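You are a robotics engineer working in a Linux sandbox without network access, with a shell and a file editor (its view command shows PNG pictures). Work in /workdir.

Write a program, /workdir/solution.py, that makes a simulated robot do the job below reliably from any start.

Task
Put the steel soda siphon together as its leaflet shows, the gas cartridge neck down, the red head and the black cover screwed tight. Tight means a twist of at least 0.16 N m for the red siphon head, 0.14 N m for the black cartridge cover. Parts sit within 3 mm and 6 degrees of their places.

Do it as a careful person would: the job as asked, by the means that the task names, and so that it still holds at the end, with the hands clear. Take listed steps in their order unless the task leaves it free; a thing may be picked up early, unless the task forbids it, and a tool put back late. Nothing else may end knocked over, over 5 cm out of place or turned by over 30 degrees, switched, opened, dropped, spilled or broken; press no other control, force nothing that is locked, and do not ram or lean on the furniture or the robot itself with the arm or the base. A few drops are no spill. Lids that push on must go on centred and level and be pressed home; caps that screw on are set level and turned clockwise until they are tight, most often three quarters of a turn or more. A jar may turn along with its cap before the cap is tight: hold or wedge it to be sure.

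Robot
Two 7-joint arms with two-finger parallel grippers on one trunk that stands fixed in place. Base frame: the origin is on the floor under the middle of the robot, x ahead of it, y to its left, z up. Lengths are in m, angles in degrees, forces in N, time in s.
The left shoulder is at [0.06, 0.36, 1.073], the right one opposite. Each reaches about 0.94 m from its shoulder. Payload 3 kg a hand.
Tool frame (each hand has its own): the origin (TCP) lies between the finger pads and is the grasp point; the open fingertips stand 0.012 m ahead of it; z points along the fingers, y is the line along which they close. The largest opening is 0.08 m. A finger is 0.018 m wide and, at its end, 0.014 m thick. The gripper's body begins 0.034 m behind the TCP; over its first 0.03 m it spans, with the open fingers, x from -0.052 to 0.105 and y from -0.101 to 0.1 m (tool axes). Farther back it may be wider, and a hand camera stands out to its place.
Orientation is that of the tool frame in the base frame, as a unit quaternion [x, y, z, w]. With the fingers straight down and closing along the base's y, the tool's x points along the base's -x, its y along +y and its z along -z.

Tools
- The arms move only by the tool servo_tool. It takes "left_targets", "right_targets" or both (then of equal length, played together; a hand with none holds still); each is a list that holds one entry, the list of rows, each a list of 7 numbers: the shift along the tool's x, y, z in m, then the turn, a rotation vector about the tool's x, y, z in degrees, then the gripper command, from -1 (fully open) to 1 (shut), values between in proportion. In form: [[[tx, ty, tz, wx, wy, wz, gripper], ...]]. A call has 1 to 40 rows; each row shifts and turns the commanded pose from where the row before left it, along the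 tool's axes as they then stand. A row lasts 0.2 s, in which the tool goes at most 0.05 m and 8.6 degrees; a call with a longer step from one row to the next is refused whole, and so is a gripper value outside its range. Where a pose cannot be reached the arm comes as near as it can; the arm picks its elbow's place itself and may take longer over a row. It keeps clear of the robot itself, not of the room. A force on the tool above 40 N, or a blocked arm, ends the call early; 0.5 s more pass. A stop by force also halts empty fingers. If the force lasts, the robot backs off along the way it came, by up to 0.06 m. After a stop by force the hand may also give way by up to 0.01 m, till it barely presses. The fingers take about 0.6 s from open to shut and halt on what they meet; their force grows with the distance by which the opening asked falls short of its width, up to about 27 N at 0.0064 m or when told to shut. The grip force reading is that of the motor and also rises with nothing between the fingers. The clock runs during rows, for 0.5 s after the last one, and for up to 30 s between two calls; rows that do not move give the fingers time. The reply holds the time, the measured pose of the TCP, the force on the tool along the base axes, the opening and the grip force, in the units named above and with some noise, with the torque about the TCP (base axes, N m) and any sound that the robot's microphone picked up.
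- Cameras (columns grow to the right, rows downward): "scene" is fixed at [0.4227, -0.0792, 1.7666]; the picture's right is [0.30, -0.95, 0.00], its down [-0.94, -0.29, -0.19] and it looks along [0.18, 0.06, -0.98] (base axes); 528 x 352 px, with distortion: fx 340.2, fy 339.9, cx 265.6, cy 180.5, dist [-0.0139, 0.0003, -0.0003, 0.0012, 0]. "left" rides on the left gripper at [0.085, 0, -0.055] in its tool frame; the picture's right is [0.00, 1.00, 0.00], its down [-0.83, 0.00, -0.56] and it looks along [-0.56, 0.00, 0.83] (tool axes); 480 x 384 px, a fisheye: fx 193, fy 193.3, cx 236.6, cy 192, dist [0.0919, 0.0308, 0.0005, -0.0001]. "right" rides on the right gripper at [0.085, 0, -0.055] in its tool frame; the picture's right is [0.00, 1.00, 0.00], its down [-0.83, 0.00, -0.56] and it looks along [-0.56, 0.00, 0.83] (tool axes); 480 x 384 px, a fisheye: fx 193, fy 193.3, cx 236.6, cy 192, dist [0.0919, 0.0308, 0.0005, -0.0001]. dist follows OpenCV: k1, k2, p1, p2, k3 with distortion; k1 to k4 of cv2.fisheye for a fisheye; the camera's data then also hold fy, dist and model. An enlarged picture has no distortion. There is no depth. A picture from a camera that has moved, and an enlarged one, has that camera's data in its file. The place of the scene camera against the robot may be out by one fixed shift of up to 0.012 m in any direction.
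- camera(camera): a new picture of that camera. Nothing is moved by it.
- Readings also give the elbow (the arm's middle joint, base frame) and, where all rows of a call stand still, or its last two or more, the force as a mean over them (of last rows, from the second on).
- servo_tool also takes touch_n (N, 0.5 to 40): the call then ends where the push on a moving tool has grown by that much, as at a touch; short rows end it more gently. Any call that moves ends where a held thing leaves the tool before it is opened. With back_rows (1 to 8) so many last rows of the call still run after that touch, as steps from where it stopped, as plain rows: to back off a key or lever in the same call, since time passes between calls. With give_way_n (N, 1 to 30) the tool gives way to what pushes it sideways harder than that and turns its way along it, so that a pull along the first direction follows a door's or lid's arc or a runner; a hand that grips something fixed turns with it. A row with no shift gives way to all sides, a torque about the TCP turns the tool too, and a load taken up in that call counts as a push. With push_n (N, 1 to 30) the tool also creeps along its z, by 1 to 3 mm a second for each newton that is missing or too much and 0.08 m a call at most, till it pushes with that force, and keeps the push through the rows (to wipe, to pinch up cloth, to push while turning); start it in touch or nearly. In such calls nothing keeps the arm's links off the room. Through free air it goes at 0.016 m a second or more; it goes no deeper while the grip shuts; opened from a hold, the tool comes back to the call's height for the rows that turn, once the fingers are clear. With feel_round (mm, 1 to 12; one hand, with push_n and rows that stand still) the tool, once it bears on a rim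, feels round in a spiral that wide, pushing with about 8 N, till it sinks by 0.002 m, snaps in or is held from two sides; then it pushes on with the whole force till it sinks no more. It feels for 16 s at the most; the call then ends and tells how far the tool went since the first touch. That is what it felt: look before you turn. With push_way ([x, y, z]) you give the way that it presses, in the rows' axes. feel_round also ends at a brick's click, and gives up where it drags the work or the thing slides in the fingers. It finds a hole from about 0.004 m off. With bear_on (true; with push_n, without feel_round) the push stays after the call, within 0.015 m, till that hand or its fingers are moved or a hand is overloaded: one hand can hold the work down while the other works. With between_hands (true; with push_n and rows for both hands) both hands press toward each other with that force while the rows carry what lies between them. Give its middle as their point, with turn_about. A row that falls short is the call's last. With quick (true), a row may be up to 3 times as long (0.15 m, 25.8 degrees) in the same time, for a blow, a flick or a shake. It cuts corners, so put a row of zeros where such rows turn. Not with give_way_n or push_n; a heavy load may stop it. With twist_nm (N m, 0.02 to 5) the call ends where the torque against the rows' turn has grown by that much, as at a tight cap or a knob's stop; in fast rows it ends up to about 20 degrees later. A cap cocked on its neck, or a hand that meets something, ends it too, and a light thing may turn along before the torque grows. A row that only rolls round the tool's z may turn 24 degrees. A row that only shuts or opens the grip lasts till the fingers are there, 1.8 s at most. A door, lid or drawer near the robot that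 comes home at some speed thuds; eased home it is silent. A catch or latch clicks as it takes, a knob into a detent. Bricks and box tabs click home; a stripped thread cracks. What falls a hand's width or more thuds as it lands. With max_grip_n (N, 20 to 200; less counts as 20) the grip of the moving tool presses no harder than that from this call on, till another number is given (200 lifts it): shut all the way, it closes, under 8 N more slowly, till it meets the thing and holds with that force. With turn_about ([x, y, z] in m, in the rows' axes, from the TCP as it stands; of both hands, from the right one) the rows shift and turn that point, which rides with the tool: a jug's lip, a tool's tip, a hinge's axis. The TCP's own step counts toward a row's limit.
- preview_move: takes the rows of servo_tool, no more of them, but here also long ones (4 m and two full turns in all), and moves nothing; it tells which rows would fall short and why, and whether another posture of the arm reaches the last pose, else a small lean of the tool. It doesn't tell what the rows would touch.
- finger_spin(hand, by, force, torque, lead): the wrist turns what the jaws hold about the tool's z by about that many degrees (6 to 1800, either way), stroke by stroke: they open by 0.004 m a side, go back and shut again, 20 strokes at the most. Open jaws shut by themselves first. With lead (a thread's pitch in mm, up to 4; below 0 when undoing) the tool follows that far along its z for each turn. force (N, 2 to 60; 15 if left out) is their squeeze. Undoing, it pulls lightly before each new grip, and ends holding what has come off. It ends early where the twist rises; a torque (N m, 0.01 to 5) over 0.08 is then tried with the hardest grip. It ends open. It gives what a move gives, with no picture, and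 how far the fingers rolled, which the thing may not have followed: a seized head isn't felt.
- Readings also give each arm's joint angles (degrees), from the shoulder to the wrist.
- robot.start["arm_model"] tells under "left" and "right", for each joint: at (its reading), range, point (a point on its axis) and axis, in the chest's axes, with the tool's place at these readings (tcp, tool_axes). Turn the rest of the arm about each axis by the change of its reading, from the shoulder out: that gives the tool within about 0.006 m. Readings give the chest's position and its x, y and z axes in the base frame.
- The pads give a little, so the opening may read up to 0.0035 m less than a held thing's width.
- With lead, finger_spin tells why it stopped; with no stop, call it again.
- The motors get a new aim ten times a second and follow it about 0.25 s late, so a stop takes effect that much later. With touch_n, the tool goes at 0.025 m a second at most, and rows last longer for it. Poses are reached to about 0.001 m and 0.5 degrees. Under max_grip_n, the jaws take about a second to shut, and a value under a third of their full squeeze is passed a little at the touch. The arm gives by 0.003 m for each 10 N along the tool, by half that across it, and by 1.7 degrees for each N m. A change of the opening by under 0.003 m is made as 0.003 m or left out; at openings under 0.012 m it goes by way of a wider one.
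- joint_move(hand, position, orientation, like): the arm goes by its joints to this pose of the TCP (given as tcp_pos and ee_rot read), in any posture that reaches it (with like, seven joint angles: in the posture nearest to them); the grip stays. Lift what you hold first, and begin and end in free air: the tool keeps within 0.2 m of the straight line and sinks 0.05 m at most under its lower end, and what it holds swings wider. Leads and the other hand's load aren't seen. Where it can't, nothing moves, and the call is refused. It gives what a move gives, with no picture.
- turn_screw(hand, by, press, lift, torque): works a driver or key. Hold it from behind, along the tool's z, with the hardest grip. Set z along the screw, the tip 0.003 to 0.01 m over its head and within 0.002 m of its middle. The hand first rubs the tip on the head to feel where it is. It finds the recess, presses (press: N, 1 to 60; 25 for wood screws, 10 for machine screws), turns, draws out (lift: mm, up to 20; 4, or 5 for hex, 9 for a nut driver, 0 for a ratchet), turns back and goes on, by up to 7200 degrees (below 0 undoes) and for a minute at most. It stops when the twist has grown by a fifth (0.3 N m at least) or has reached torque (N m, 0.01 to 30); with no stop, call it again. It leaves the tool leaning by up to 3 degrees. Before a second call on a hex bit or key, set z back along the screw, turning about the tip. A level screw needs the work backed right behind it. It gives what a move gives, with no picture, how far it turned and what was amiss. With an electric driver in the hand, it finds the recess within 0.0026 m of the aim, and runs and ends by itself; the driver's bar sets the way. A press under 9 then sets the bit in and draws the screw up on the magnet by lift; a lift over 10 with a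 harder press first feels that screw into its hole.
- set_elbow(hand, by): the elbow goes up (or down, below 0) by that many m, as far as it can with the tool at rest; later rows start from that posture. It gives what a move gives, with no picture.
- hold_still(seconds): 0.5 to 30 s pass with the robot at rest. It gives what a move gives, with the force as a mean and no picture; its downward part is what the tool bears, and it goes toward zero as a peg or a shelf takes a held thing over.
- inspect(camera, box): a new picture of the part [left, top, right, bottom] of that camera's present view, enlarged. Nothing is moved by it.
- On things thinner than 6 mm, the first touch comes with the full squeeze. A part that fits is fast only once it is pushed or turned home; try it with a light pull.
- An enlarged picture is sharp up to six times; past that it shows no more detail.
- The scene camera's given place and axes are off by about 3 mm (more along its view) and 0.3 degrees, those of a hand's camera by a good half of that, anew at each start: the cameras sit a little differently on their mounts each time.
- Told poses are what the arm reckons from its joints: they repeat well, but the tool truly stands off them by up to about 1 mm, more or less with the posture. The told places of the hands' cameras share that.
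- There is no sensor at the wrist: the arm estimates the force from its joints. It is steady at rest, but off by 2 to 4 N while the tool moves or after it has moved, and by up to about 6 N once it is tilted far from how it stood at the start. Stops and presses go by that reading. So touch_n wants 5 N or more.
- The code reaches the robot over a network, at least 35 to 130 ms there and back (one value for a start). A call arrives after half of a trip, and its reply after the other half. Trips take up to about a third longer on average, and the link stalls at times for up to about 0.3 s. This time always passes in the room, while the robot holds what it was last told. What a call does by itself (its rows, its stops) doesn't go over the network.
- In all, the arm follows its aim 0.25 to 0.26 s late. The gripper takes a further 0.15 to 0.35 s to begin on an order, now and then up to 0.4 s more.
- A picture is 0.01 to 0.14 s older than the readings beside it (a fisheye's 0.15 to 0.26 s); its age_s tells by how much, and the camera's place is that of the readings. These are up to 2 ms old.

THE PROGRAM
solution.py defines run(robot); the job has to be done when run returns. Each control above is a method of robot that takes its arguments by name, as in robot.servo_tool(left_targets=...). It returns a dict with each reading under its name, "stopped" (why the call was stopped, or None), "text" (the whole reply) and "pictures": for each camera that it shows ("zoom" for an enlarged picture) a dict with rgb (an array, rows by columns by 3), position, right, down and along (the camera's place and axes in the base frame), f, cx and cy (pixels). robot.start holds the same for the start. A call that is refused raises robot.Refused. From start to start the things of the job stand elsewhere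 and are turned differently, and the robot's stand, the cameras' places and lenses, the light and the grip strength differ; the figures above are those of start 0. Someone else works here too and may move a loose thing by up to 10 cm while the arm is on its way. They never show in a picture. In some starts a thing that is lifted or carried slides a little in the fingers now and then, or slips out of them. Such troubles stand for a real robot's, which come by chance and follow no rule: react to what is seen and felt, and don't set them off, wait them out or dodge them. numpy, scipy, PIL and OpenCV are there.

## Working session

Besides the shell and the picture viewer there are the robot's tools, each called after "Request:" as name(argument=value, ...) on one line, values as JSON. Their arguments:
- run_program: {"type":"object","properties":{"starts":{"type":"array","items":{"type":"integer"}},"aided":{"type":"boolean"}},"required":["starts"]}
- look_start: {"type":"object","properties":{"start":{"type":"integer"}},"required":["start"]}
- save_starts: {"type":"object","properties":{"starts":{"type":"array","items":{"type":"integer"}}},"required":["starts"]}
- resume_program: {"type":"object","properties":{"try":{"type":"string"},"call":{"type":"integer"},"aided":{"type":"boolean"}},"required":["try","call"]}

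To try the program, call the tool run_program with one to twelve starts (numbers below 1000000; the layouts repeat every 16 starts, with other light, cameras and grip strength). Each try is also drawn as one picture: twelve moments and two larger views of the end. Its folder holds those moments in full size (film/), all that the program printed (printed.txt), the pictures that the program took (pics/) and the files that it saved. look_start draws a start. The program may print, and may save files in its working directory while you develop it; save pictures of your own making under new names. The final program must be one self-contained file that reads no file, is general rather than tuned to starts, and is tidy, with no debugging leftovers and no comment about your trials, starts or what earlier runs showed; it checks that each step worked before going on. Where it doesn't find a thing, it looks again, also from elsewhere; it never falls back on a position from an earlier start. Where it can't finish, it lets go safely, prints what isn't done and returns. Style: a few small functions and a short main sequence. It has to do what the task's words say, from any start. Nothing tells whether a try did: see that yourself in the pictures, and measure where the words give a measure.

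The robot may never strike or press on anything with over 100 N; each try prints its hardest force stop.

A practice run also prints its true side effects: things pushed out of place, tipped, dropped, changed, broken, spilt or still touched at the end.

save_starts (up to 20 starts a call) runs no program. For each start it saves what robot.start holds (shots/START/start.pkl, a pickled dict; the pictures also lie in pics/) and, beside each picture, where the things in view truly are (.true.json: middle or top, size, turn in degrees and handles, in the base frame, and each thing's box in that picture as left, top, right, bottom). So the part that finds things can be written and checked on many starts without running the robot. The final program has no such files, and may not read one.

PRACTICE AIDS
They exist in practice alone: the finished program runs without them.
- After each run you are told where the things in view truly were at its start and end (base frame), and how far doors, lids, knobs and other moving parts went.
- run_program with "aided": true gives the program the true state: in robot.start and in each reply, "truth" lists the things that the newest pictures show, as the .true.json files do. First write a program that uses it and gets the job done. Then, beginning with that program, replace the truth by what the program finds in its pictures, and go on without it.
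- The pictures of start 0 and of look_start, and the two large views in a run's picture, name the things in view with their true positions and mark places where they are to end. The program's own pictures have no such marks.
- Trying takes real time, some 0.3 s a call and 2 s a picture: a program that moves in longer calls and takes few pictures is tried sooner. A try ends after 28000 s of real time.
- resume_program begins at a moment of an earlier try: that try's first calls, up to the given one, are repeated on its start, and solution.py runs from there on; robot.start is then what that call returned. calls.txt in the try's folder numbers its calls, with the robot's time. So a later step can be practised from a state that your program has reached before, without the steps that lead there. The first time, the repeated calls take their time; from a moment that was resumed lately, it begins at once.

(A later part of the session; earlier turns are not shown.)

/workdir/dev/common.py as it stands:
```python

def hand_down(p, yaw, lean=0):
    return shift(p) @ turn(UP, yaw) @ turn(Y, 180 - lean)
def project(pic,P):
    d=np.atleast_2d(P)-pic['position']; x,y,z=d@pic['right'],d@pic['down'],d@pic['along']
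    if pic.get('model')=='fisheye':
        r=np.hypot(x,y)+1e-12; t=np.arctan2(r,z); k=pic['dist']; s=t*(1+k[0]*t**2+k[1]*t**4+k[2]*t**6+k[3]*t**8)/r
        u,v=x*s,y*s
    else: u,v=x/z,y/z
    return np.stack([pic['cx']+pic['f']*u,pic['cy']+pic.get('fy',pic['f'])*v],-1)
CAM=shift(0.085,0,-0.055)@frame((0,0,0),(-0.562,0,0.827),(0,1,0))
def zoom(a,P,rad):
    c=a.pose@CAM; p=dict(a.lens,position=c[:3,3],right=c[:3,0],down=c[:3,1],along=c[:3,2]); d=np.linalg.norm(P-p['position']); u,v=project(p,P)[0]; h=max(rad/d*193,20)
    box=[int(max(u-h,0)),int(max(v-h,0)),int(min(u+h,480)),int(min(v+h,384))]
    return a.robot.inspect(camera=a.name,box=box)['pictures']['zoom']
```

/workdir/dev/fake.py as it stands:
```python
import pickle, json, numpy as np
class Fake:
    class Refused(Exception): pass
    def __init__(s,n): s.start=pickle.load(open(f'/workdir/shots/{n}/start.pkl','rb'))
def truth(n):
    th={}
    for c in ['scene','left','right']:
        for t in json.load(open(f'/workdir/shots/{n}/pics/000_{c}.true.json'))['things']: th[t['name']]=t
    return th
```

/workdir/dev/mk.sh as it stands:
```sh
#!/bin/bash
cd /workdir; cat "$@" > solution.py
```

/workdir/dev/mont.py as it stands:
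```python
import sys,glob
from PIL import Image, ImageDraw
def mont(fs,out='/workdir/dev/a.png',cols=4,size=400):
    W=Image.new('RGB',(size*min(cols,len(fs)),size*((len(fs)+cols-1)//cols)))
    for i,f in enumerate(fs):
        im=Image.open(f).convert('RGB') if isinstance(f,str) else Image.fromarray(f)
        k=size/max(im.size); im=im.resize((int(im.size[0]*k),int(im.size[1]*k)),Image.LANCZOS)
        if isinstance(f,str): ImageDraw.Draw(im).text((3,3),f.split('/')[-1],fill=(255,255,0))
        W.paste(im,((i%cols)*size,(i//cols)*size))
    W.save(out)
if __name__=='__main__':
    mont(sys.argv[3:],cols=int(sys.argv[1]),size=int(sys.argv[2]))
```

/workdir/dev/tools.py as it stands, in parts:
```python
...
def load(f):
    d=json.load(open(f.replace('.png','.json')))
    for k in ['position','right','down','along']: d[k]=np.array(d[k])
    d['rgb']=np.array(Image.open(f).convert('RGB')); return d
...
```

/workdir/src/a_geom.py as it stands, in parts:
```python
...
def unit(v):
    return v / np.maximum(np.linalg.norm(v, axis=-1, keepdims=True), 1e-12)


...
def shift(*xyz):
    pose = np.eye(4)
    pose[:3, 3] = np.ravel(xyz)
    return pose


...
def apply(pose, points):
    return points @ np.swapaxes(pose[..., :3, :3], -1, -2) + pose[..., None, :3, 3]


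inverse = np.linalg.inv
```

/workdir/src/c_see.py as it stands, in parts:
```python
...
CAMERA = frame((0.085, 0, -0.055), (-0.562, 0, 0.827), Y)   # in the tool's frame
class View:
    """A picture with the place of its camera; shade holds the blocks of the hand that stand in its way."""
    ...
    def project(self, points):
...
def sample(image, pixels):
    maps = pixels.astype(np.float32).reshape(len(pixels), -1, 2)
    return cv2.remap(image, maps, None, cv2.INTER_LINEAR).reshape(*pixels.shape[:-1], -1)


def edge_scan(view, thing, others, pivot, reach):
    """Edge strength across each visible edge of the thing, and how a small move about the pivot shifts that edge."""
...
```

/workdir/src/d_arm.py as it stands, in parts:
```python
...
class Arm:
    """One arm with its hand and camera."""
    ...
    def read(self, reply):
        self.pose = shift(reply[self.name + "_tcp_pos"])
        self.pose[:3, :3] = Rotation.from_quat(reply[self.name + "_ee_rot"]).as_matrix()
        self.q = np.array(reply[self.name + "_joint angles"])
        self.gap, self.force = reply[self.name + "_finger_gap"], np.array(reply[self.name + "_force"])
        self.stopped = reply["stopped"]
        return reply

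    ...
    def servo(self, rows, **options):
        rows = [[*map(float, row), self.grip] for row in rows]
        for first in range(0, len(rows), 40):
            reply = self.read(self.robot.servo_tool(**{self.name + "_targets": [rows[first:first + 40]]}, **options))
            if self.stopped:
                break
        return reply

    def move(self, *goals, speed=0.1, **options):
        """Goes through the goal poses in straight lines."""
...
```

```bash
cd /workdir; cat dev/exp1.py dev/exp2.py; ls runs/010_start16 runs/010_start16/pics | head -60; python3 - <<'E'
import pickle,numpy as np
d=pickle.load(open('runs/010_start16/data.pkl','rb'))
for k,v in d['truth'].items(): print(k,v)
p=d[0,'left','raw']; print({k:v for k,v in p.items() if k!='rgb'})
p=d['cal','left']; print({k:v for k,v in p.items() if k!='rgb'})
E
```

```text
def run(robot):
    T={t['name']:t for t in robot.start['truth']}; C=lambda n:np.array(T[n]['centre'])
    L,R=Arm(robot,'left'),Arm(robot,'right')
    F=C('steel siphon flask')*[1,1,0]
    room=[Block(shift(0.7,0,0.64),(1,1,0.1),0),Block(shift(F+0.82*UP),(0,0,0.085),0.032),Block(shift(C('tube holder'))@turn(UP,T['tube holder']['yaw']),(0.02,0.06,0.07),0)]
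    def go(a,pose):
        o=L if a is R else R
        rm=room+o.blocks()
        paths,cost=a.chain.follow(pose[None,None],a.hand(),rm)
        assert cost[0]<np.inf
        a.travel(paths[0,0],rm); e=inverse(pose)@a.pose
        print(a.name,'q',a.q,'planned',paths[0,0].round(0),'err',(e[:3,3]*1000).round(1),a.robot.hold_still(seconds=0.5)['time'])
        a.move(pose)
    def down(a,z,n=8):
        r=a.move(shift((z-a.pose[2,3])*UP)@a.pose,speed=0.015,touch_n=n); print('down',z,a.pose[:3,3],a.force,r['stopped'],r['time'])
    def show(a,P,rads):
        for dz,rad in rads: zoom(a,P+dz*UP,rad)
    L.move(hand_down([0.5,0.4,1.1],0))
    go(R,hand_down(F+[0.0,-0.12,0.93],90,55)); show(R,F,[(0.83,0.1),(0.895,0.03)])
    S=np.array([0.6,0.03,1.1])
    go(R,hand_down(S+[0,-0.12,-0.01],90,124))
    for n,tz,rads,seat in [('white level sleeve',0.894,[(-0.03,0.04)],0.919),('blue riser tube',0.895,[(-0.02,0.03),(-0.07,0.09),(-0.125,0.03)],0.928)]:
        P=C(n)*[1,1,0]
        L.jaws(0.045)
        go(L,hand_down(P+0.96*UP,-30,10)); zoom(L,P+0.885*UP,0.03)
        L.move(hand_down(P+(tz+0.001)*UP,-30,10)); L.jaws(0); print(n,L.gap,L.force); zoom(L,L.pose[:3,3]-0.01*UP,0.035)
        L.move(shift(-0.0,0,0.135)@L.pose,speed=0.05); print(L.pose[:3,3],L.q,L.stopped)
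        L.move(hand_down(S,-30,10)); zoom(L,S-0.02*UP,0.04); show(R,S,rads)
        R.move(shift(0,-0.15,0)@R.pose)
        L.move(hand_down(F+1.1*UP,-30,10)); L.move(hand_down(F+(seat+0.14*(n[0]=='b')+0.05*(n[0]=='w'))*UP,-30,10))
        down(L,seat-0.006); L.jaws(0.045); L.move(shift(0,0,0.07)@L.pose); zoom(L,F+0.91*UP,0.03)
        L.move(shift(0,0.15,0.05)@L.pose)
        R.move(shift(0,0.15,0)@R.pose)
    go(L,hand_down([0.5,0.4,1.15],0))
    go(R,hand_down(F+[0.0,-0.12,0.93],90,55)); show(R,F,[(0.905,0.03)])
    P=C('siphon gasket')*[1,1,0]; R.jaws(0.045)
    go(R,hand_down(P+0.83*UP,0)); R.move(hand_down(P+0.754*UP,0)); R.jaws(0); print('gasket',R.gap); zoom(R,R.pose[:3,3]-0.01*UP,0.03)
    R.move(shift(0,0,0.25)@R.pose); R.move(hand_down(F+1.0*UP,0)); R.move(hand_down(F+0.95*UP,0)); zoom(R,R.pose[:3,3]-0.02*UP,0.04)
    down(R,0.925); R.jaws(0.045); R.move(shift(0,0,0.07)@R.pose); zoom(R,F+0.92*UP,0.03)
    go(R,hand_down(F+[0.0,-0.12,0.93],90,55)); show(R,F,[(0.905,0.03)])
def run(robot):
    np.set_printoptions(suppress=True,precision=0,linewidth=200)
    L,R=Arm(robot,'left'),Arm(robot,'right')
    room=[Block(shift(0.7,0,0.64),(1,1,0.27),0),Block(shift(1.1,0,0.8),(0.2,1,0.25),0)]
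    L.move(hand_down([0.4,0.55,1.15],0),0.2)
    room+=L.blocks()
    rng=np.random.default_rng(0)
    for i in range(24):
        while True:
            pose=hand_down([rng.uniform(.55,.82),rng.uniform(-.2,.2),rng.uniform(.98,1.08)],rng.uniform(-180,180),rng.choice([0,0,20,-20,40,-40,90,-90,70,-70,110]))
            paths,cost=R.chain.follow(pose[None,None],R.hand(),room)
            if cost[0]<2.5: break
        goal=paths[0,0]; t0=robot.hold_still(seconds=0.5)['time']; q0=R.q
        if i%2:
            try: R.travel(goal,room); how='joint'
            except robot.Refused as e: how='REFUSED '+str(e)
        else:
            stops=[R.q]+R.chain.route(R.q,goal,R.hand(),room)
            q=np.vstack([np.linspace(a,b,int(np.abs(a-b).max()/5)+2)[1:] for a,b in zip(stops,stops[1:])])
            P=[R.pose,*R.chain.links(q)[2]]
            rows=[]
            for a,b in zip(P,P[1:]):
                s=inverse(a)@b; w=Rotation.from_matrix(s[:3,:3]).as_rotvec(degrees=True); n=int(max(np.linalg.norm(s[:3,3])/0.045,np.linalg.norm(w)/8))+1
                rows+=[[*s[:3,3]@turn(w,k/n)[:3,:3]/n,*w/n] for k in range(n)]
            R.servo(rows); how=f'servo {len(rows)} {R.stopped}'
        e=inverse(pose)@R.pose
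        print(i,how,'from',q0,'goal',goal,'dq',R.q-goal,'err',e[:3,3]*1000,round(np.degrees(Rotation.from_matrix(e[:3,:3]).magnitude()),1),'t',round(robot.hold_still(seconds=0.5)['time']-t0-.6,1))
    print('end')
runs/010_start16:
calls.txt
data.pkl
film
film.png
pics
printed.txt
solution.py

runs/010_start16/pics:
000_left.json
000_left.png
000_right.json
000_right.png
000_scene.json
000_scene.png
003_left.json
003_left.png
004_right.json
004_right.png
013_left.json
013_left.png
014_right.json
014_right.png
015_zoom.json
015_zoom.png
016_zoom.json
016_zoom.png
017_zoom.json
017_zoom.png
018_zoom.json
018_zoom.png
019_zoom.json
019_zoom.png
020_zoom.json
020_zoom.png
021_zoom.json
021_zoom.png
023_zoom.json
023_zoom.png
024_zoom.json
024_zoom.png
025_zoom.json
025_zoom.png
026_zoom.json
026_zoom.png
027_zoom.json
027_zoom.png
028_zoom.json
028_zoom.png
029_zoom.json
029_zoom.png
030_zoom.json
030_zoom.png
031_zoom.json
031_zoom.png
033_zoom.json
033_zoom.png
035_zoom.json
035_zoom.png
steel siphon flask {'name': 'steel siphon flask', 'centre': [0.619, -0.069, 0.822], 'size': [0.08, 0.08, 0.165], 'yaw': 106.0, 'tilt': 0, 'foot_top_z': [0.74, 0.905]}
white level sleeve {'name': 'white level sleeve', 'centre': [0.736, 0.046, 0.864], 'size': [0.03, 0.028, 0.048], 'yaw': -88.0, 'tilt': 0, 'foot_top_z': [0.84, 0.888]}
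blue riser tube {'name': 'blue riser tube', 'centre': [0.792, 0.048, 0.824], 'size': [0.03, 0.03, 0.139], 'yaw': -88.0, 'tilt': 0, 'foot_top_z': [0.755, 0.894]}
siphon gasket {'name': 'siphon gasket', 'centre': [0.758, -0.229, 0.744], 'size': [0.03, 0.028, 0.008], 'yaw': 133.0, 'tilt': 0, 'foot_top_z': [0.74, 0.748]}
brass gas valve {'name': 'brass gas valve', 'centre': [0.541, -0.176, 0.756], 'size': [0.018, 0.018, 0.032], 'yaw': 177.0, 'tilt': 0, 'foot_top_z': [0.74, 0.772]}
gas cartridge {'name': 'gas cartridge', 'centre': [0.618, 0.142, 0.773], 'size': [0.018, 0.018, 0.066], 'yaw': -106.0, 'tilt': 0, 'foot_top_z': [0.74, 0.806]}
red siphon head {'name': 'red siphon head', 'centre': [0.788, -0.126, 0.76], 'size': [0.098, 0.042, 0.064], 'yaw': 85.0, 'tilt': 90, 'foot_top_z': [0.723, 0.797]}
black cartridge cover {'name': 'black cartridge cover', 'centre': [0.538, -0.056, 0.756], 'size': [0.032, 0.032, 0.078], 'yaw': -92.0, 'tilt': 90, 'foot_top_z': [0.74, 0.772]}
empanada {'name': 'empanada', 'centre': [0.597, 0.275, 0.759], 'size': [0.096, 0.048, 0.03], 'yaw': -86.0, 'tilt': 0, 'foot_top_z': [0.744, 0.774]}
tube holder {'name': 'tube holder', 'centre': [0.764, 0.047, 0.81], 'size': [0.08, 0.13, 0.14], 'yaw': -88.0, 'tilt': 0, 'foot_top_z': [0.74, 0.88]}
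cartridge holder {'name': 'cartridge holder', 'centre': [0.655, -0.165, 0.753], 'size': [0.05, 0.05, 0.026], 'yaw': -90.0, 'tilt': 0, 'foot_top_z': [0.74, 0.766]}
baking tray {'name': 'baking tray', 'centre': [0.675, 0.275, 0.745], 'size': [0.125, 0.27, 0.01], 'yaw': -90.0, 'tilt': 0, 'foot_top_z': [0.74, 0.75]}
empanada box inner wall {'name': 'empanada box inner wall', 'centre': [0.675, 0.393, 0.741], 'handles': [[0.675, 0.379, 0.741]], 'moves': 'turns', 'axis': [-1.0, 0.0, 0.0], 'pivot': [0.675, 0.415, 0.741], 'now': 0.0, 'shut_open': [90.0, 0.0]}
empanada box left front ear {'name': 'empanada box left front ear', 'centre': [0.546, 0.442, 0.741], 'handles': [[0.555, 0.419, 0.741]], 'moves': 'turns', 'axis': [-1.0, 0.0, 0.0], 'pivot': [0.545, 0.47, 0.741], 'now': -0.0, 'shut_open': [90.0, 0.0]}
empanada box wall top {'name': 'empanada box wall top', 'centre': [0.675, 0.418, 0.741], 'moves': 'turns', 'axis': [-1.0, 0.0, 0.0], 'pivot': [0.675, 0.422, 0.741], 'now': -0.0, 'shut_open': [90.0, 0.0]}
soda siphon leaflet {'name': 'soda siphon leaflet', 'centre': [0.987, 0.048, 0.873], 'size': [0.42, 0.193, 0.265], 'yaw': -84.0, 'tilt': 0, 'foot_top_z': [0.74, 1.005]}
{'position': array([0.5595, 0.2306, 1.1398]), 'right': array([ 0.5846,  0.8074, -0.0804]), 'down': array([ 0.5782, -0.345 ,  0.7394]), 'along': array([ 0.5692, -0.4787, -0.6685]), 'f': 193.0, 'cx': 236.6, 'cy': 192.0, 'fy': 193.3, 'dist': array([ 0.0919,  0.0308,  0.0005, -0.0001]), 'model': 'fisheye', 'age_s': 0.169}
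{'position': array([0.8597, 0.2302, 1.1406]), 'right': array([ 0.1789, -0.9419,  0.2843]), 'down': array([-0.7567,  0.0529,  0.6516]), 'along': array([-0.6287, -0.3317, -0.7034]), 'f': 576.8, 'cx': 242.2, 'cy': -33.1, 'age_s': 0.163}
```

```bash
cd /workdir; python3 - <<'E'
import pickle,numpy as np,sys
sys.path.insert(0,'dev')
from mont import mont
ims=[]
for s in (16,17,20):
    d=pickle.load(open(f'runs/010_start{s}/data.pkl','rb'))
    ims+=[d[k,h,'raw']['rgb'] for k in (0,1) for h in ('left','right')]
mont(ims,cols=4,size=480)
E
```

```text
(no output)
```

View /workdir/dev/a.png

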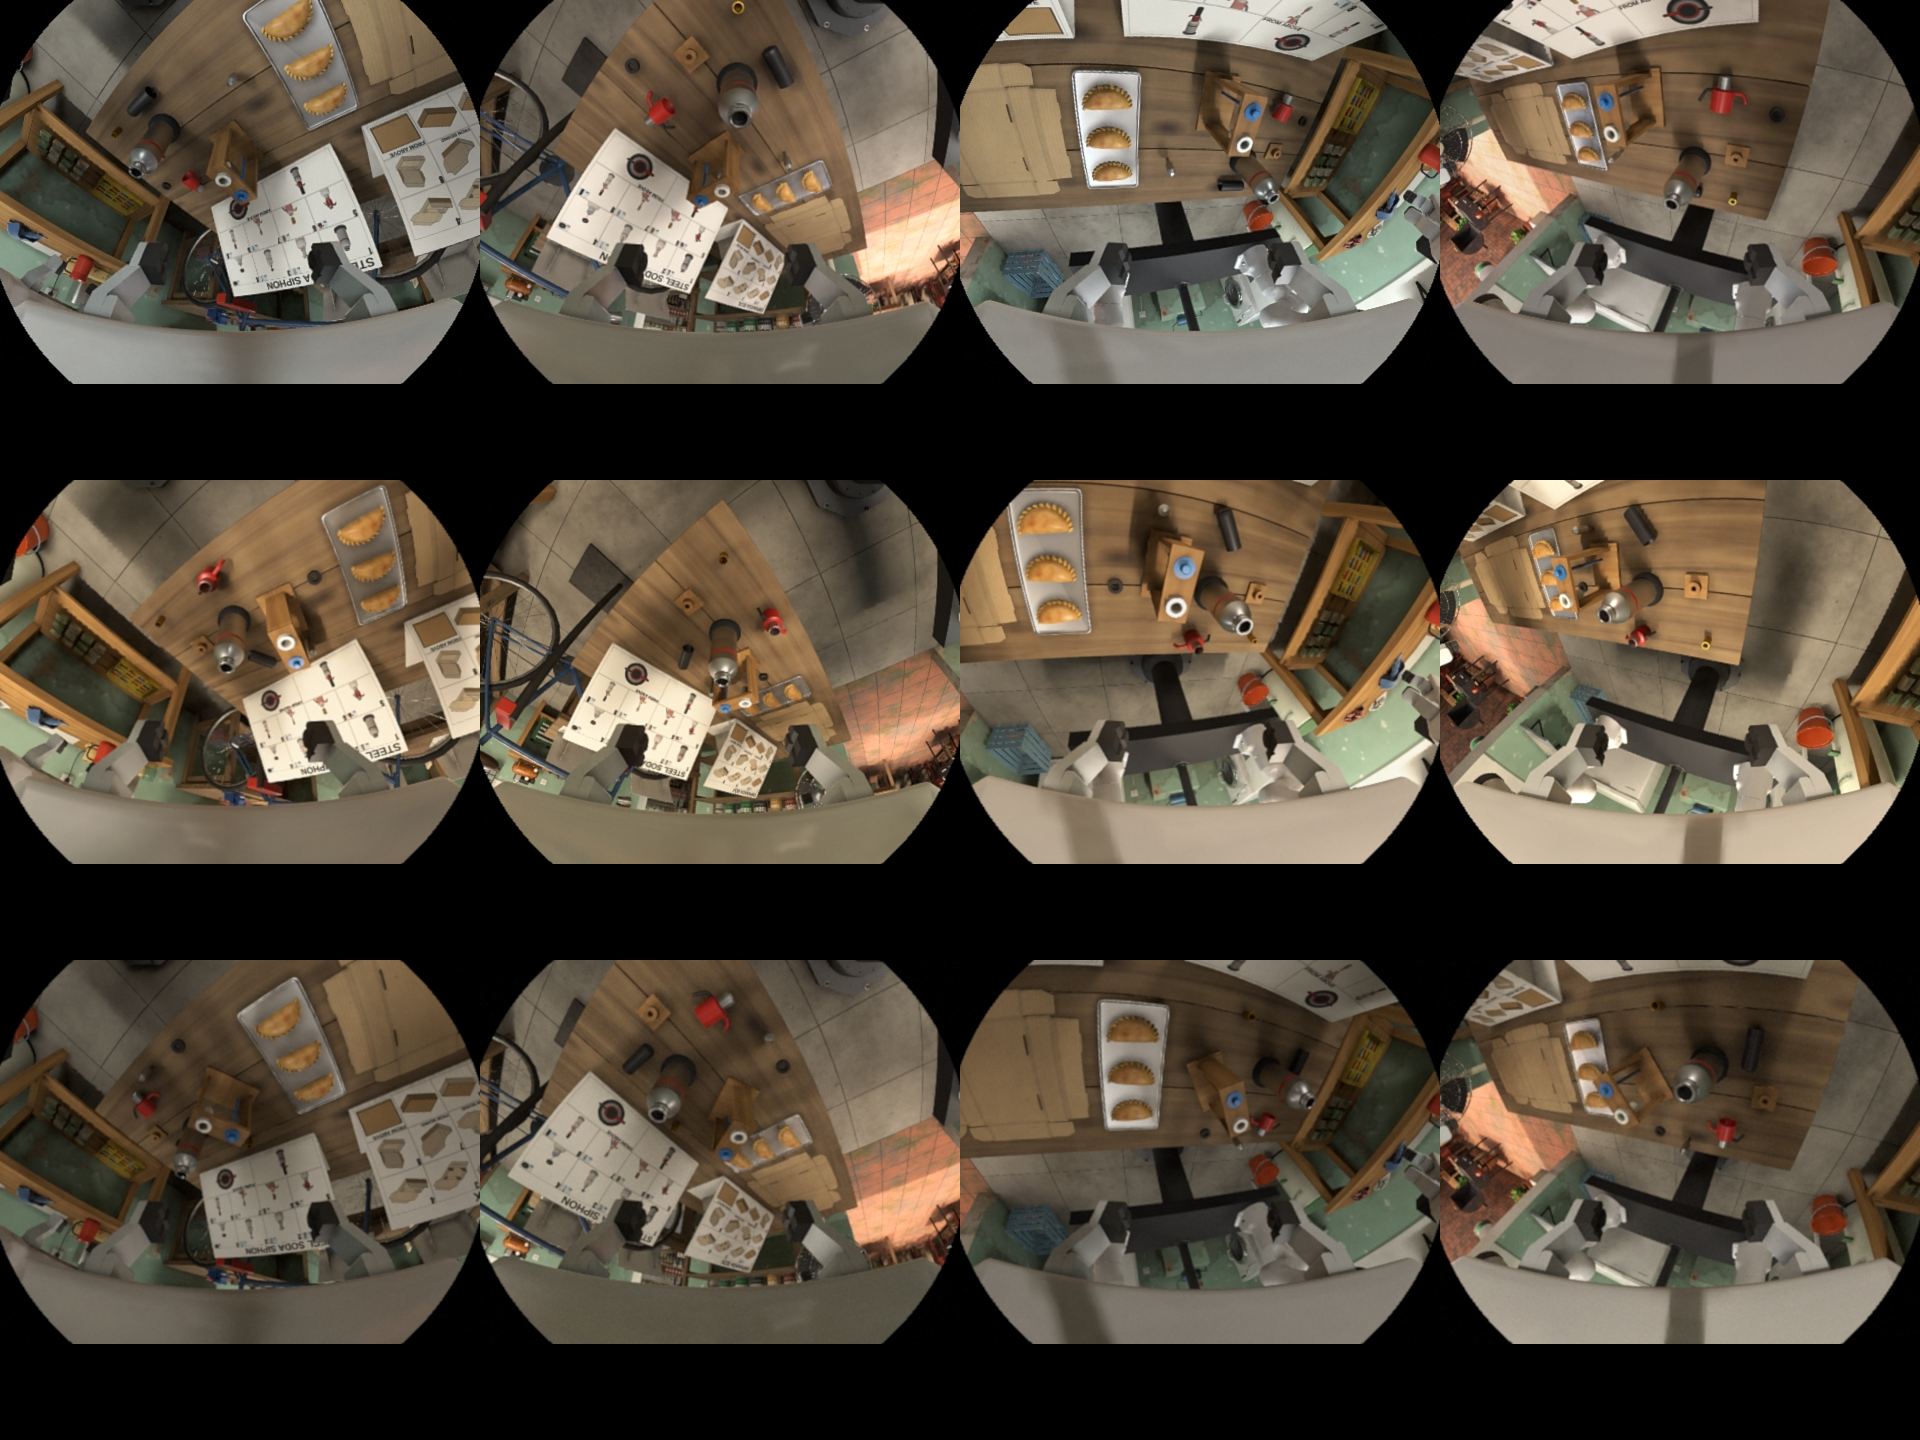

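```bash
cd /workdir; cat > dev/t2.py <<'E'
from vis import *
ims=[]
for s in (16,17,20,22):
    d=pickle.load(open(f'/workdir/runs/010_start{s}/data.pkl','rb'))
    for h in ('left',):
        v=View(d['cal',h]); pose,gap=d['calpose',h]; print(gap)
        im=(255*np.clip(v.rgb/255*1.5,0,1)**0.6).astype(np.uint8); im=cv2.resize(im,None,fx=1.5,fy=1.5,interpolation=cv2.INTER_CUBIC)
        P=np.array([[x,sg*(gap/2+y),z] for sg in (1,-1) for x in (-.009,.009) for y in (0,.014) for z in (-0.005,0.0125)])
        for u in v.project(apply(pose,P)): cv2.circle(im,(int(u[0]*1.5),int(u[1]*1.5)),2,(0,255,0),-1)
        ims.append(im)
mont(ims,cols=2,size=720)
E
cd dev; python3 t2.py
```

```text
0.0294
0.0303
0.0295
0.0301
```

View /workdir/dev/a.png

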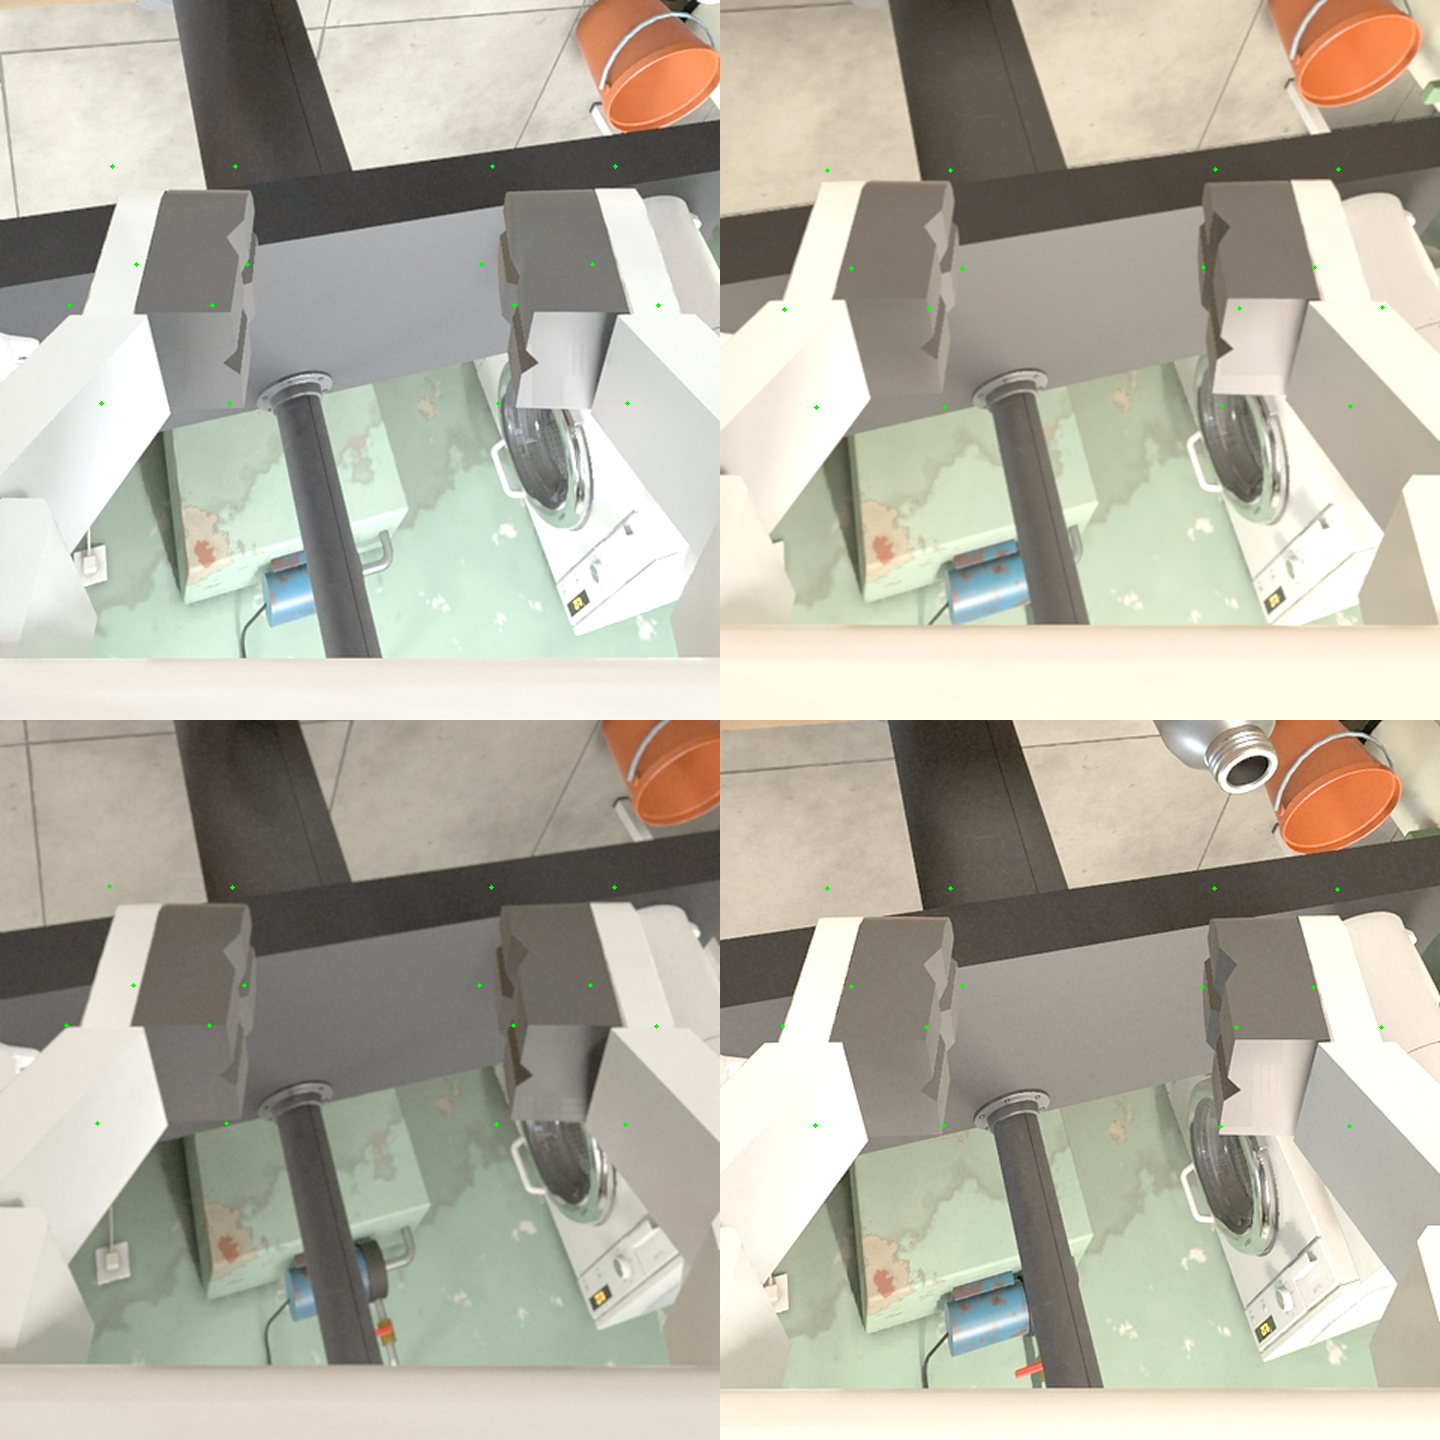

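```bash
cd /workdir; cat > dev/t2.py <<'E'
from vis import *
ims=[]
def rect(v,pose,gap,x=0.009):
    ys=np.linspace(-0.004,0.032,720); zs=np.linspace(0.016,-0.020,720); out=[]
    for sg in (-1,1):
        Yy,Z=np.meshgrid(ys,zs); P=np.stack([0*Yy+x,sg*(gap/2+Yy),Z],-1)
        im=sample(v.rgb,v.project(apply(pose,P.reshape(-1,3))).reshape(720,720,2))
        im=(255*np.clip(im/255*1.2,0,1)**0.6).astype(np.uint8); ov=im.copy()
        for k in range(0,720,40): cv2.line(ov,(k,0),(k,720),(0,255,0) if k!=80 else (255,0,0)); cv2.line(ov,(0,k),(720,k),(0,255,0) if k!=320 else (255,0,0))
        out.append(cv2.addWeighted(im,0.75,ov,0.25,0))
    return out
d=pickle.load(open(f'/workdir/runs/010_start16/data.pkl','rb'))
pose,gap=d['calpose','left']
ims+=rect(View(d['cal','left']),pose,0.03)
ims+=rect(View(d[1,'left','raw']),d[1,'left','pose'],0.08)
mont(ims,cols=2,size=720)
E
cd dev; python3 t2.py
```

```text
(no output)
```

View /workdir/dev/a.png

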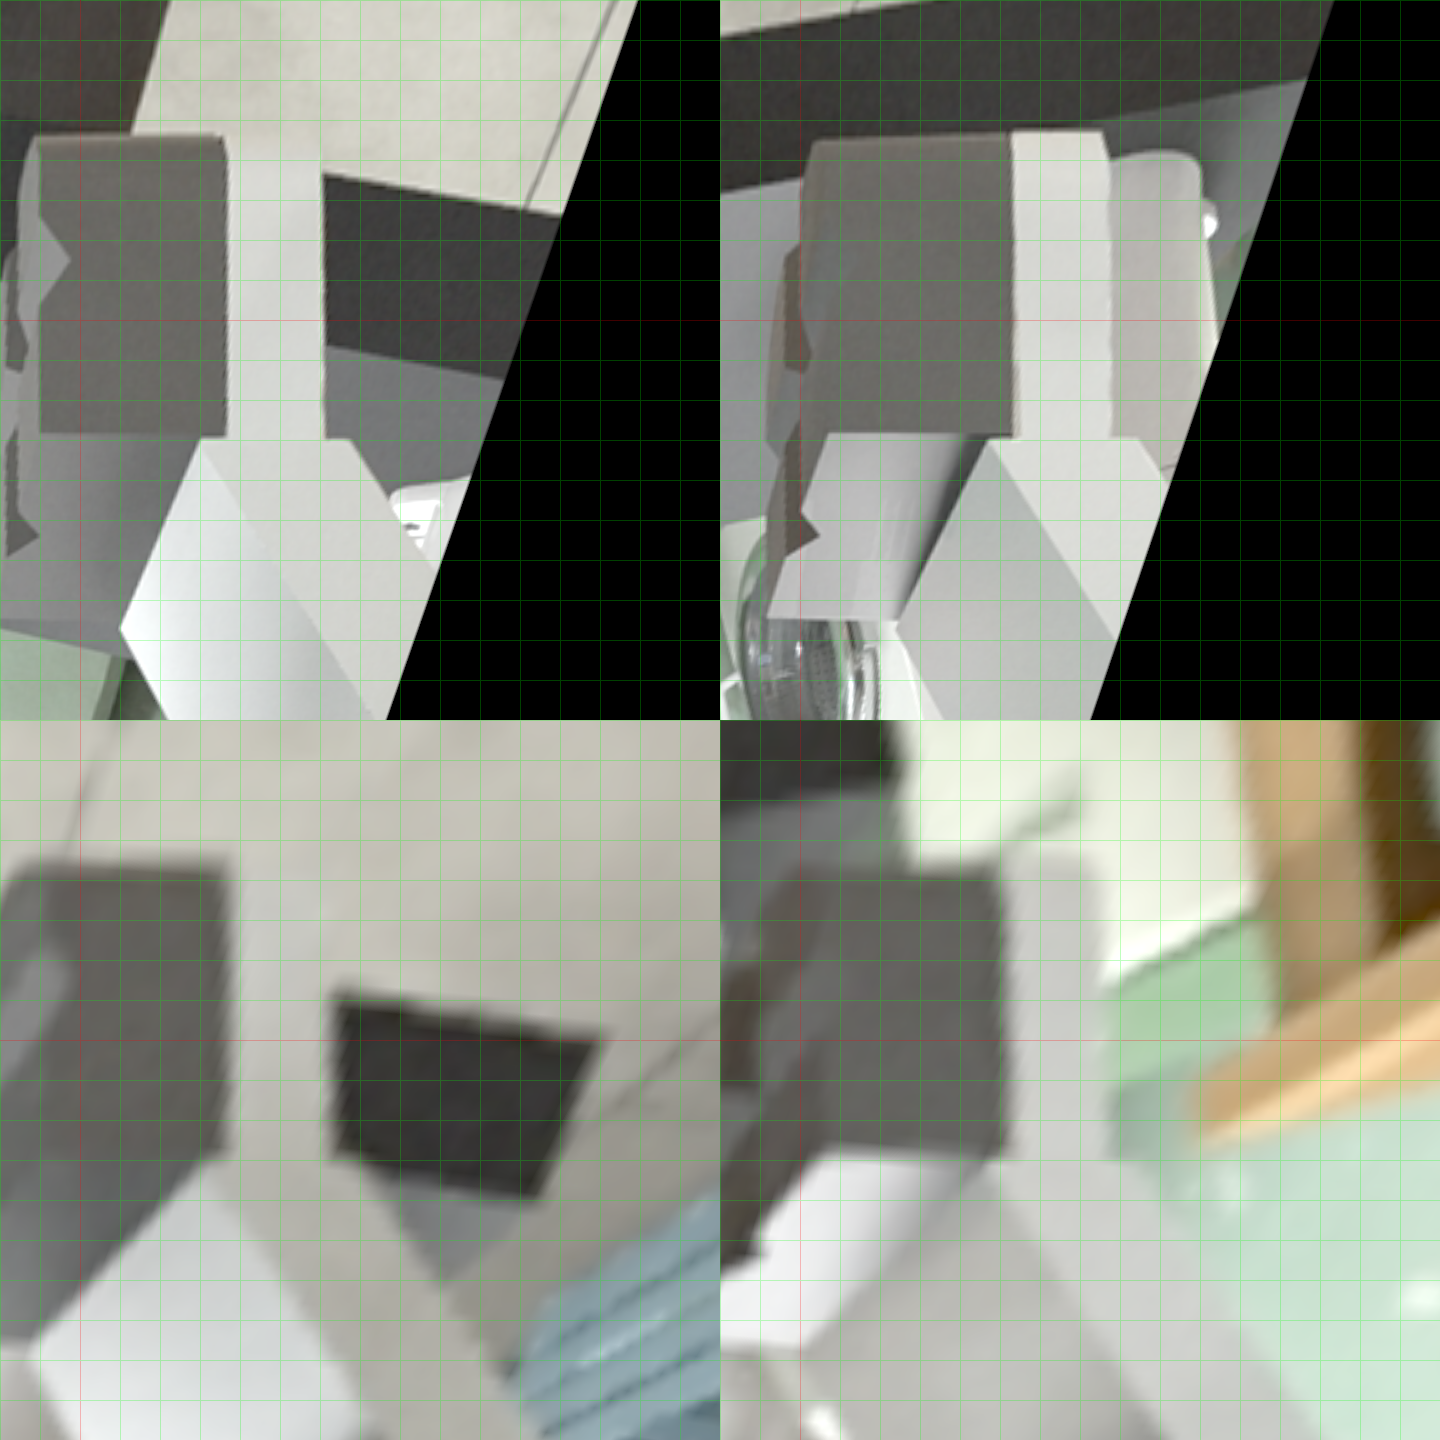

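```bash
cd /workdir; cat > dev/t2.py <<'E'
from vis import *
class Fingers:
    length=0.02
    def __init__(s,gap,lines): s.gap=gap; s.lines=np.array(lines).reshape(-1,2,3)/1000
    def contains(s,p): return np.zeros(p.shape[:-1],bool)
    def edges(s,eye,spacing):
        out=[]
        for a,b in s.lines:
            for sg in (1,-1):
                P=(np.linspace(a,b,int(np.linalg.norm(b-a)/0.0006))+[0,s.gap/2,0])*[1,sg,1]
                out.append(np.hstack([P,np.tile(unit(P[-1]-P[0]),(len(P),1))]))
        return np.hsplit(np.vstack(out),2)
def model(yb,yo,zt,zr,zf): return [[9,yb,-4.5,9,yb,7.5],[9,yo,-4.5,9,yo,7.5],[9,1.5,zt,9,8,zt],[9,1,zr,9,7,zr],[-9,1,zf,-9,7,zf]]
def resid(v,pose,f):
    out=[]
    for i in range(len(f.lines)):
        g=Fingers(f.gap,f.lines[i]*1000); e,s=edge_scan(v,Thing(g,pose),[],pose,0)
        o=np.arange(-SCAN,SCAN+1); w=e*(abs(o)<=6); k=1 if i<2 else 2
        sh=s[:,k]*(np.sign(g.edges(0,0)[0][:,1])[:len(s)] if k==1 else 1)
        out.append(np.sum((w@o)/sh)/max(w.sum(),1e-6)*1000)
    return np.array(out)
M=model(9.2,14.1,9.6,-5.4,-5.4); R=[];O=[]
for s in range(16,24):
    d=pickle.load(open(f'/workdir/runs/010_start{s}/data.pkl','rb'))
    for h in ('left','right'):
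        pose,gap=d['calpose',h]; res=[]
        for v,p,g in ((View(d['cal',h]),pose,0.03),(View(d[0,h,'raw']),d[0,h,'pose'],0.08),(View(d[1,h,'raw']),d[1,h,'pose'],0.08)):
            f=Fingers(g,M); th,q=fit(Thing(f,p),[v],p,(2,2,2,0.01,0.01,0.01)); off=(inverse(p)@th.pose)[:3,3]*1000
            res+=[off,round(q,2)]; R.append(resid(v,th.pose,f)); O.append(off)
        print(s,h,*res,gap)
R=np.array(R).reshape(-1,3,5); O=np.array(O).reshape(-1,3,3)
print(np.median(R,0)); print(O.mean(0),O.std(0))
E
cd dev; python3 t2.py
```

```text
16 left [-0.61  1.68  0.17] 0.89 [0.22 1.8  0.25] 0.85 [-0.34  1.41 -0.21] 0.86 0.0294
16 right [-0.51 -1.29  0.09] 0.83 [-2.21 -0.38 -0.38] 0.83 [-0.16 -1.51 -0.49] 0.87 0.0294
17 left [-0.43 -0.72  1.86] 0.75 [-1.03 -0.95  2.78] 0.83 [-0.74 -0.76  2.36] 0.82 0.0303
17 right [-0.7   0.61 -1.71] 0.64 [-0.63 -0.82 -0.63] 0.84 [-2.06  0.03 -1.82] 0.87 0.0303
18 left [ 1.1  -1.23  0.44] 0.68 [ 0.39 -1.44  1.29] 0.83 [ 0.12 -0.87  1.82] 0.75 0.0304
18 right [0.65 1.15 0.14] 0.73 [-0.37 -0.48  0.48] 0.83 [0.53 0.88 0.35] 0.88 0.0299
19 left [-0.82 -0.44 -1.42] 0.76 [-0.48 -1.25 -1.04] 0.81 [-0.42 -0.73 -0.87] 0.84 0.0297
19 right [-0.19  0.2   1.18] 0.74 [-1.54  1.24  1.95] 0.85 [0.03 0.59 1.02] 0.88 0.0299
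20 left [-0.47  1.51  0.96] 0.84 [0.31 1.07 0.96] 0.75 [0.02 1.64 1.13] 0.75 0.0295
20 right [ 0.55 -2.12  1.27] 0.64 [-1.03 -0.8   1.54] 0.79 [ 0.34 -2.19  1.89] 0.77 0.0301
21 left [ 0.53  1.48 -0.42] 0.68 [-0.18  1.38  0.82] 0.89 [-0.54  1.71  0.36] 0.86 0.0304
21 right [ 3.08 -0.25 -1.15] 0.68 [ 1.63 -0.99 -0.13] 0.84 [ 2.43 -0.83 -0.65] 0.87 0.0301
22 left [-0.57 -0.21 -0.38] 0.72 [-0.84 -0.9   0.21] 0.88 [-0.99 -0.44  0.21] 0.89 0.0301
22 right [ 0.34  0.32 -0.34] 0.63 [1.05 1.08 0.48] 0.83 [-0.05  0.72  0.04] 0.92 0.0304
23 left [ 1.7 -1.3 -3. ] 0.72 [ 0.65 -1.14 -2.18] 0.91 [ 1.14 -1.59 -2.45] 0.79 0.0304
23 right [-1.45  0.48  1.1 ] 0.73 [-0.15  0.23  1.17] 0.8 [-1.57  0.28  1.25] 0.85 0.0301
[[ 0.02 -0.   -0.16 -0.01  0.12]
 [-0.1   0.23 -0.15  0.02 -0.19]
 [-0.13  0.27 -0.06 -0.07 -0.21]]
[[ 0.14 -0.01 -0.08]
 [-0.26 -0.15  0.47]
 [-0.14 -0.1   0.25]] [[1.09 1.1  1.24]
 [0.94 1.06 1.17]
 [1.   1.16 1.29]]
```

```bash
cd /workdir; python3 - <<'E'
import re
s=open('dev/t2.py').read()
s=s.replace("f=Fingers(g,M);","p=v.pose@inverse(CAMERA); f=Fingers(g,M);").replace("print(s,h,*res,gap)","print(s,h,*res,gap) if s<20 else 0")
s+='''
from fake import Fake
for n in (0,1,2):
    st=Fake(n).start
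    for h in ('left','right'):
        p=shift(st[h+'_tcp_pos']); p[:3,:3]=Rotation.from_quat(st[h+'_ee_rot']).as_matrix(); c=inverse(p)@View(st['pictures'][h]).pose; print(np.round(c[:3,3]*1000,2),c[:3,2]*1000,c[:3,0]*1000,st[h+'_ee_rot']*np.array(1e4))
'''
open('dev/t2.py','w').write(s)
E
cd dev; python3 t2.py
```

```text
16 left [-0.54  1.76  0.44] 0.89 [-0.25  1.49  0.36] 0.86 [-0.16  1.48  0.34] 0.85 0.0294
16 right [-1.46 -0.5   0.33] 0.83 [-1.09 -0.69  0.16] 0.81 [-1.04 -0.82  0.23] 0.87 0.0294
17 left [-0.7  -0.71  1.98] 0.79 [-1.15 -1.09  2.48] 0.83 [-1.09 -0.96  2.44] 0.81 0.0303
17 right [-0.6  -0.02 -0.87] 0.68 [-1.28 -0.23 -0.25] 0.83 [-1.23 -0.33 -0.25] 0.88 0.0303
18 left [ 0.81 -1.56  0.81] 0.67 [ 0.   -1.84  1.45] 0.82 [ 0.05 -1.8   1.79] 0.77 0.0304
18 right [-0.18  1.13  0.72] 0.73 [-0.39  0.86  1.02] 0.83 [-0.29  0.84  0.99] 0.91 0.0299
19 left [-0.88 -0.69 -1.27] 0.76 [-0.81 -0.89 -1.17] 0.82 [-0.78 -0.87 -1.18] 0.84 0.0297
19 right [-0.47  1.09  2.06] 0.74 [-0.49  0.78  2.05] 0.87 [-0.42  0.8   2.11] 0.9 0.0299
[[ 0.02  0.02 -0.11 -0.02  0.13]
 [-0.1   0.22 -0.08 -0.04 -0.2 ]
 [-0.15  0.26 -0.09 -0.02 -0.22]]
[[ 0.02  0.08  0.27]
 [-0.29 -0.16  0.64]
 [-0.2  -0.17  0.66]] [[1.01 1.08 1.21]
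 [0.8  1.07 1.14]
 [0.83 1.07 1.17]]
[ 85.19   0.3  -55.37] [-560.96    0.7   827.84] [  -0.55 1000.     -1.22] [    0. 10000.     0.    10.]
[ 84.8   0.4 -55.4] [-561.79    2.3   827.28] [   0.89 1000.     -2.18] [    0. 10000.     0.     0.]
[ 84.91   0.1  -55.13] [-561.83    1.9   827.25] [   0.78 1000.     -1.77] [    0. 10000.     0.   -10.]
[ 84.6   -0.39 -55.5 ] [-561.78    1.75  827.28] [   1.36 1000.     -1.19] [    0. 10000.    10.     0.]
[ 85.   -0.1 -55. ] [-562.32   -1.3   826.92] [   0.38 1000.      1.83] [    0. 10000.     0.     0.]
[ 85.1   1.  -55.6] [-562.2   -0.1  827. ] [   0.04 1000.      0.15] [    0. 10000.     0.     0.]
```

```bash
cd /workdir; cat > dev/exp4.py <<'E'
def run(robot):
    import pickle
    np.set_printoptions(suppress=True,precision=2,linewidth=200)
    L,R=Arm(robot,'left'),Arm(robot,'right'); out={}
    def both(a,tag,goal):
        before=a.pose
        r=a.read(robot.inspect(camera=a.name,box=[120,225,354,330])); v=View(r['pictures']['zoom']); p=v.pose@inverse(CAMERA); out[a.name,tag]=r['pictures']['zoom']
        f=lambda q:np.r_[(inverse(goal)@q)[:3,3]*1000,Rotation.from_matrix((inverse(goal)@q)[:3,:3]).as_rotvec(degrees=True)]
        print(tag,'reply',f(before)[:3],'now',f(a.pose),'cam',f(p))
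    g=R.pose
    for i in range(3): both(R,f'rest{i}',g)
    both(L,'rest',L.pose)
    g=hand_down([0.65,-0.2,1.1],30,20); R.move(g)
    for i in range(2): both(R,f'moved{i}',g)
    for i,d in enumerate([(0.001,0,0),(0,0.0005,0),(-0.002,0,0),(0,0,0.03),(0,0,-0.03)]):
        R.servo([[*d,0,0,0]]); g=g@shift(d); both(R,f'step{i}',g)
    pickle.dump(out,open('data.pkl','wb'))
E
dev/mk.sh src/a_geom.py src/b_parts.py src/c_see.py src/d_arm.py dev/common.py dev/exp4.py
```

```text
(no output)
```

Request:
run_program(starts=[16])

```text
start 16: the program crashed; ended at 0 s after 1 calls; force stops 0; side effects: none; picture: runs/011_start16/film.png
truly, at the start (base frame, m): steel siphon flask middle [0.619, -0.069, 0.822], turned 106.0 degrees; white level sleeve middle [0.736, 0.046, 0.864], turned -88.0 degrees; blue riser tube middle [0.792, 0.048, 0.824], turned -88.0 degrees; siphon gasket middle [0.758, -0.229, 0.744], turned 133.0 degrees; brass gas valve middle [0.541, -0.176, 0.756], turned 177.0 degrees; gas cartridge middle [0.618, 0.142, 0.773], turned -106.0 degrees; red siphon head middle [0.788, -0.126, 0.76], turned 85.0 degrees; black cartridge cover middle [0.538, -0.056, 0.756], turned -92.0 degrees; empanada middle [0.597, 0.275, 0.759], turned -86.0 degrees; tube holder middle [0.764, 0.047, 0.81], turned -88.0 degrees; empanada middle [0.68, 0.275, 0.759], turned -93.0 degrees; cartridge holder middle [0.655, -0.165, 0.753], turned -90.0 degrees; baking tray middle [0.675, 0.275, 0.745], turned -90.0 degrees; empanada middle [0.763, 0.275, 0.759], turned -88.0 degrees; empanada box inner wall middle [0.675, 0.393, 0.741], turned to 0.0 degrees (shut 90.0, open 0.0); empanada box left front ear middle [0.546, 0.442, 0.741],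 turned to -0.0 degrees (shut 90.0, open 0.0)
truly, at the end (base frame, m): steel siphon flask middle [0.619, -0.069, 0.822], turned 106.0 degrees; white level sleeve middle [0.736, 0.046, 0.864], turned -88.0 degrees; blue riser tube middle [0.792, 0.048, 0.824], turned -88.0 degrees; siphon gasket middle [0.758, -0.229, 0.744], turned 133.0 degrees; brass gas valve middle [0.541, -0.176, 0.756], turned 177.0 degrees; gas cartridge middle [0.618, 0.142, 0.773], turned -106.0 degrees; red siphon head middle [0.788, -0.126, 0.76], turned 85.0 degrees; black cartridge cover middle [0.538, -0.056, 0.756], turned -92.0 degrees; empanada middle [0.597, 0.275, 0.759], turned -86.0 degrees; tube holder middle [0.764, 0.047, 0.81], turned -88.0 degrees; empanada middle [0.68, 0.275, 0.759], turned -93.0 degrees; cartridge holder middle [0.655, -0.165, 0.753], turned -90.0 degrees; baking tray middle [0.675, 0.275, 0.745], turned -90.0 degrees; empanada middle [0.763, 0.275, 0.759], turned -88.0 degrees; empanada box inner wall middle [0.675, 0.393, 0.741], turned to 0.0 degrees (shut 90.0, open 0.0); empanada box left front ear middle [0.546, 0.442, 0.741], turned to -0.0 degrees (shut 90.0, open 0.0)
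truly, parts that move: empanada box inner wall turns from 90 (shut) to 0 (open) degrees: 0 at the start, 0 to 0 on the way, 0 at the end; empanada box left front ear turns from 90 (shut) to 0 (open) degrees: -0 at the start, -0 to -0 on the way, -0 at the end
Traceback (most recent call last):
  File "solution.py", line 446, in run
    for i in range(3): both(R,f'rest{i}',g)
                       ~~~~^^^^^^^^^^^^^^^^
  File "solution.py", line 442, in both
    r=a.read(robot.inspect(camera=a.name,box=[120,225,354,330])); v=View(r['pictures']['zoom']); p=v.pose@inverse(CAMERA); out[a.name,tag]=r['pictures']['zoom']
  File "solution.py", line 366, in read
    self.pose = shift(reply[self.name + "_tcp_pos"])
                      ~~~~~^^^^^^^^^^^^^^^^^^^^^^^^
KeyError: 'right_tcp_pos'
```

```bash
cd /workdir; sed -i 's/r=a.read(robot.inspect(camera=a.name,box=\[120,225,354,330\]));/a.read(robot.hold_still(seconds=0.5)); r=robot.inspect(camera=a.name,box=[120,225,354,330]);/' dev/exp4.py; dev/mk.sh src/a_geom.py src/b_parts.py src/c_see.py src/d_arm.py dev/common.py dev/exp4.py
```

```text
(no output)
```

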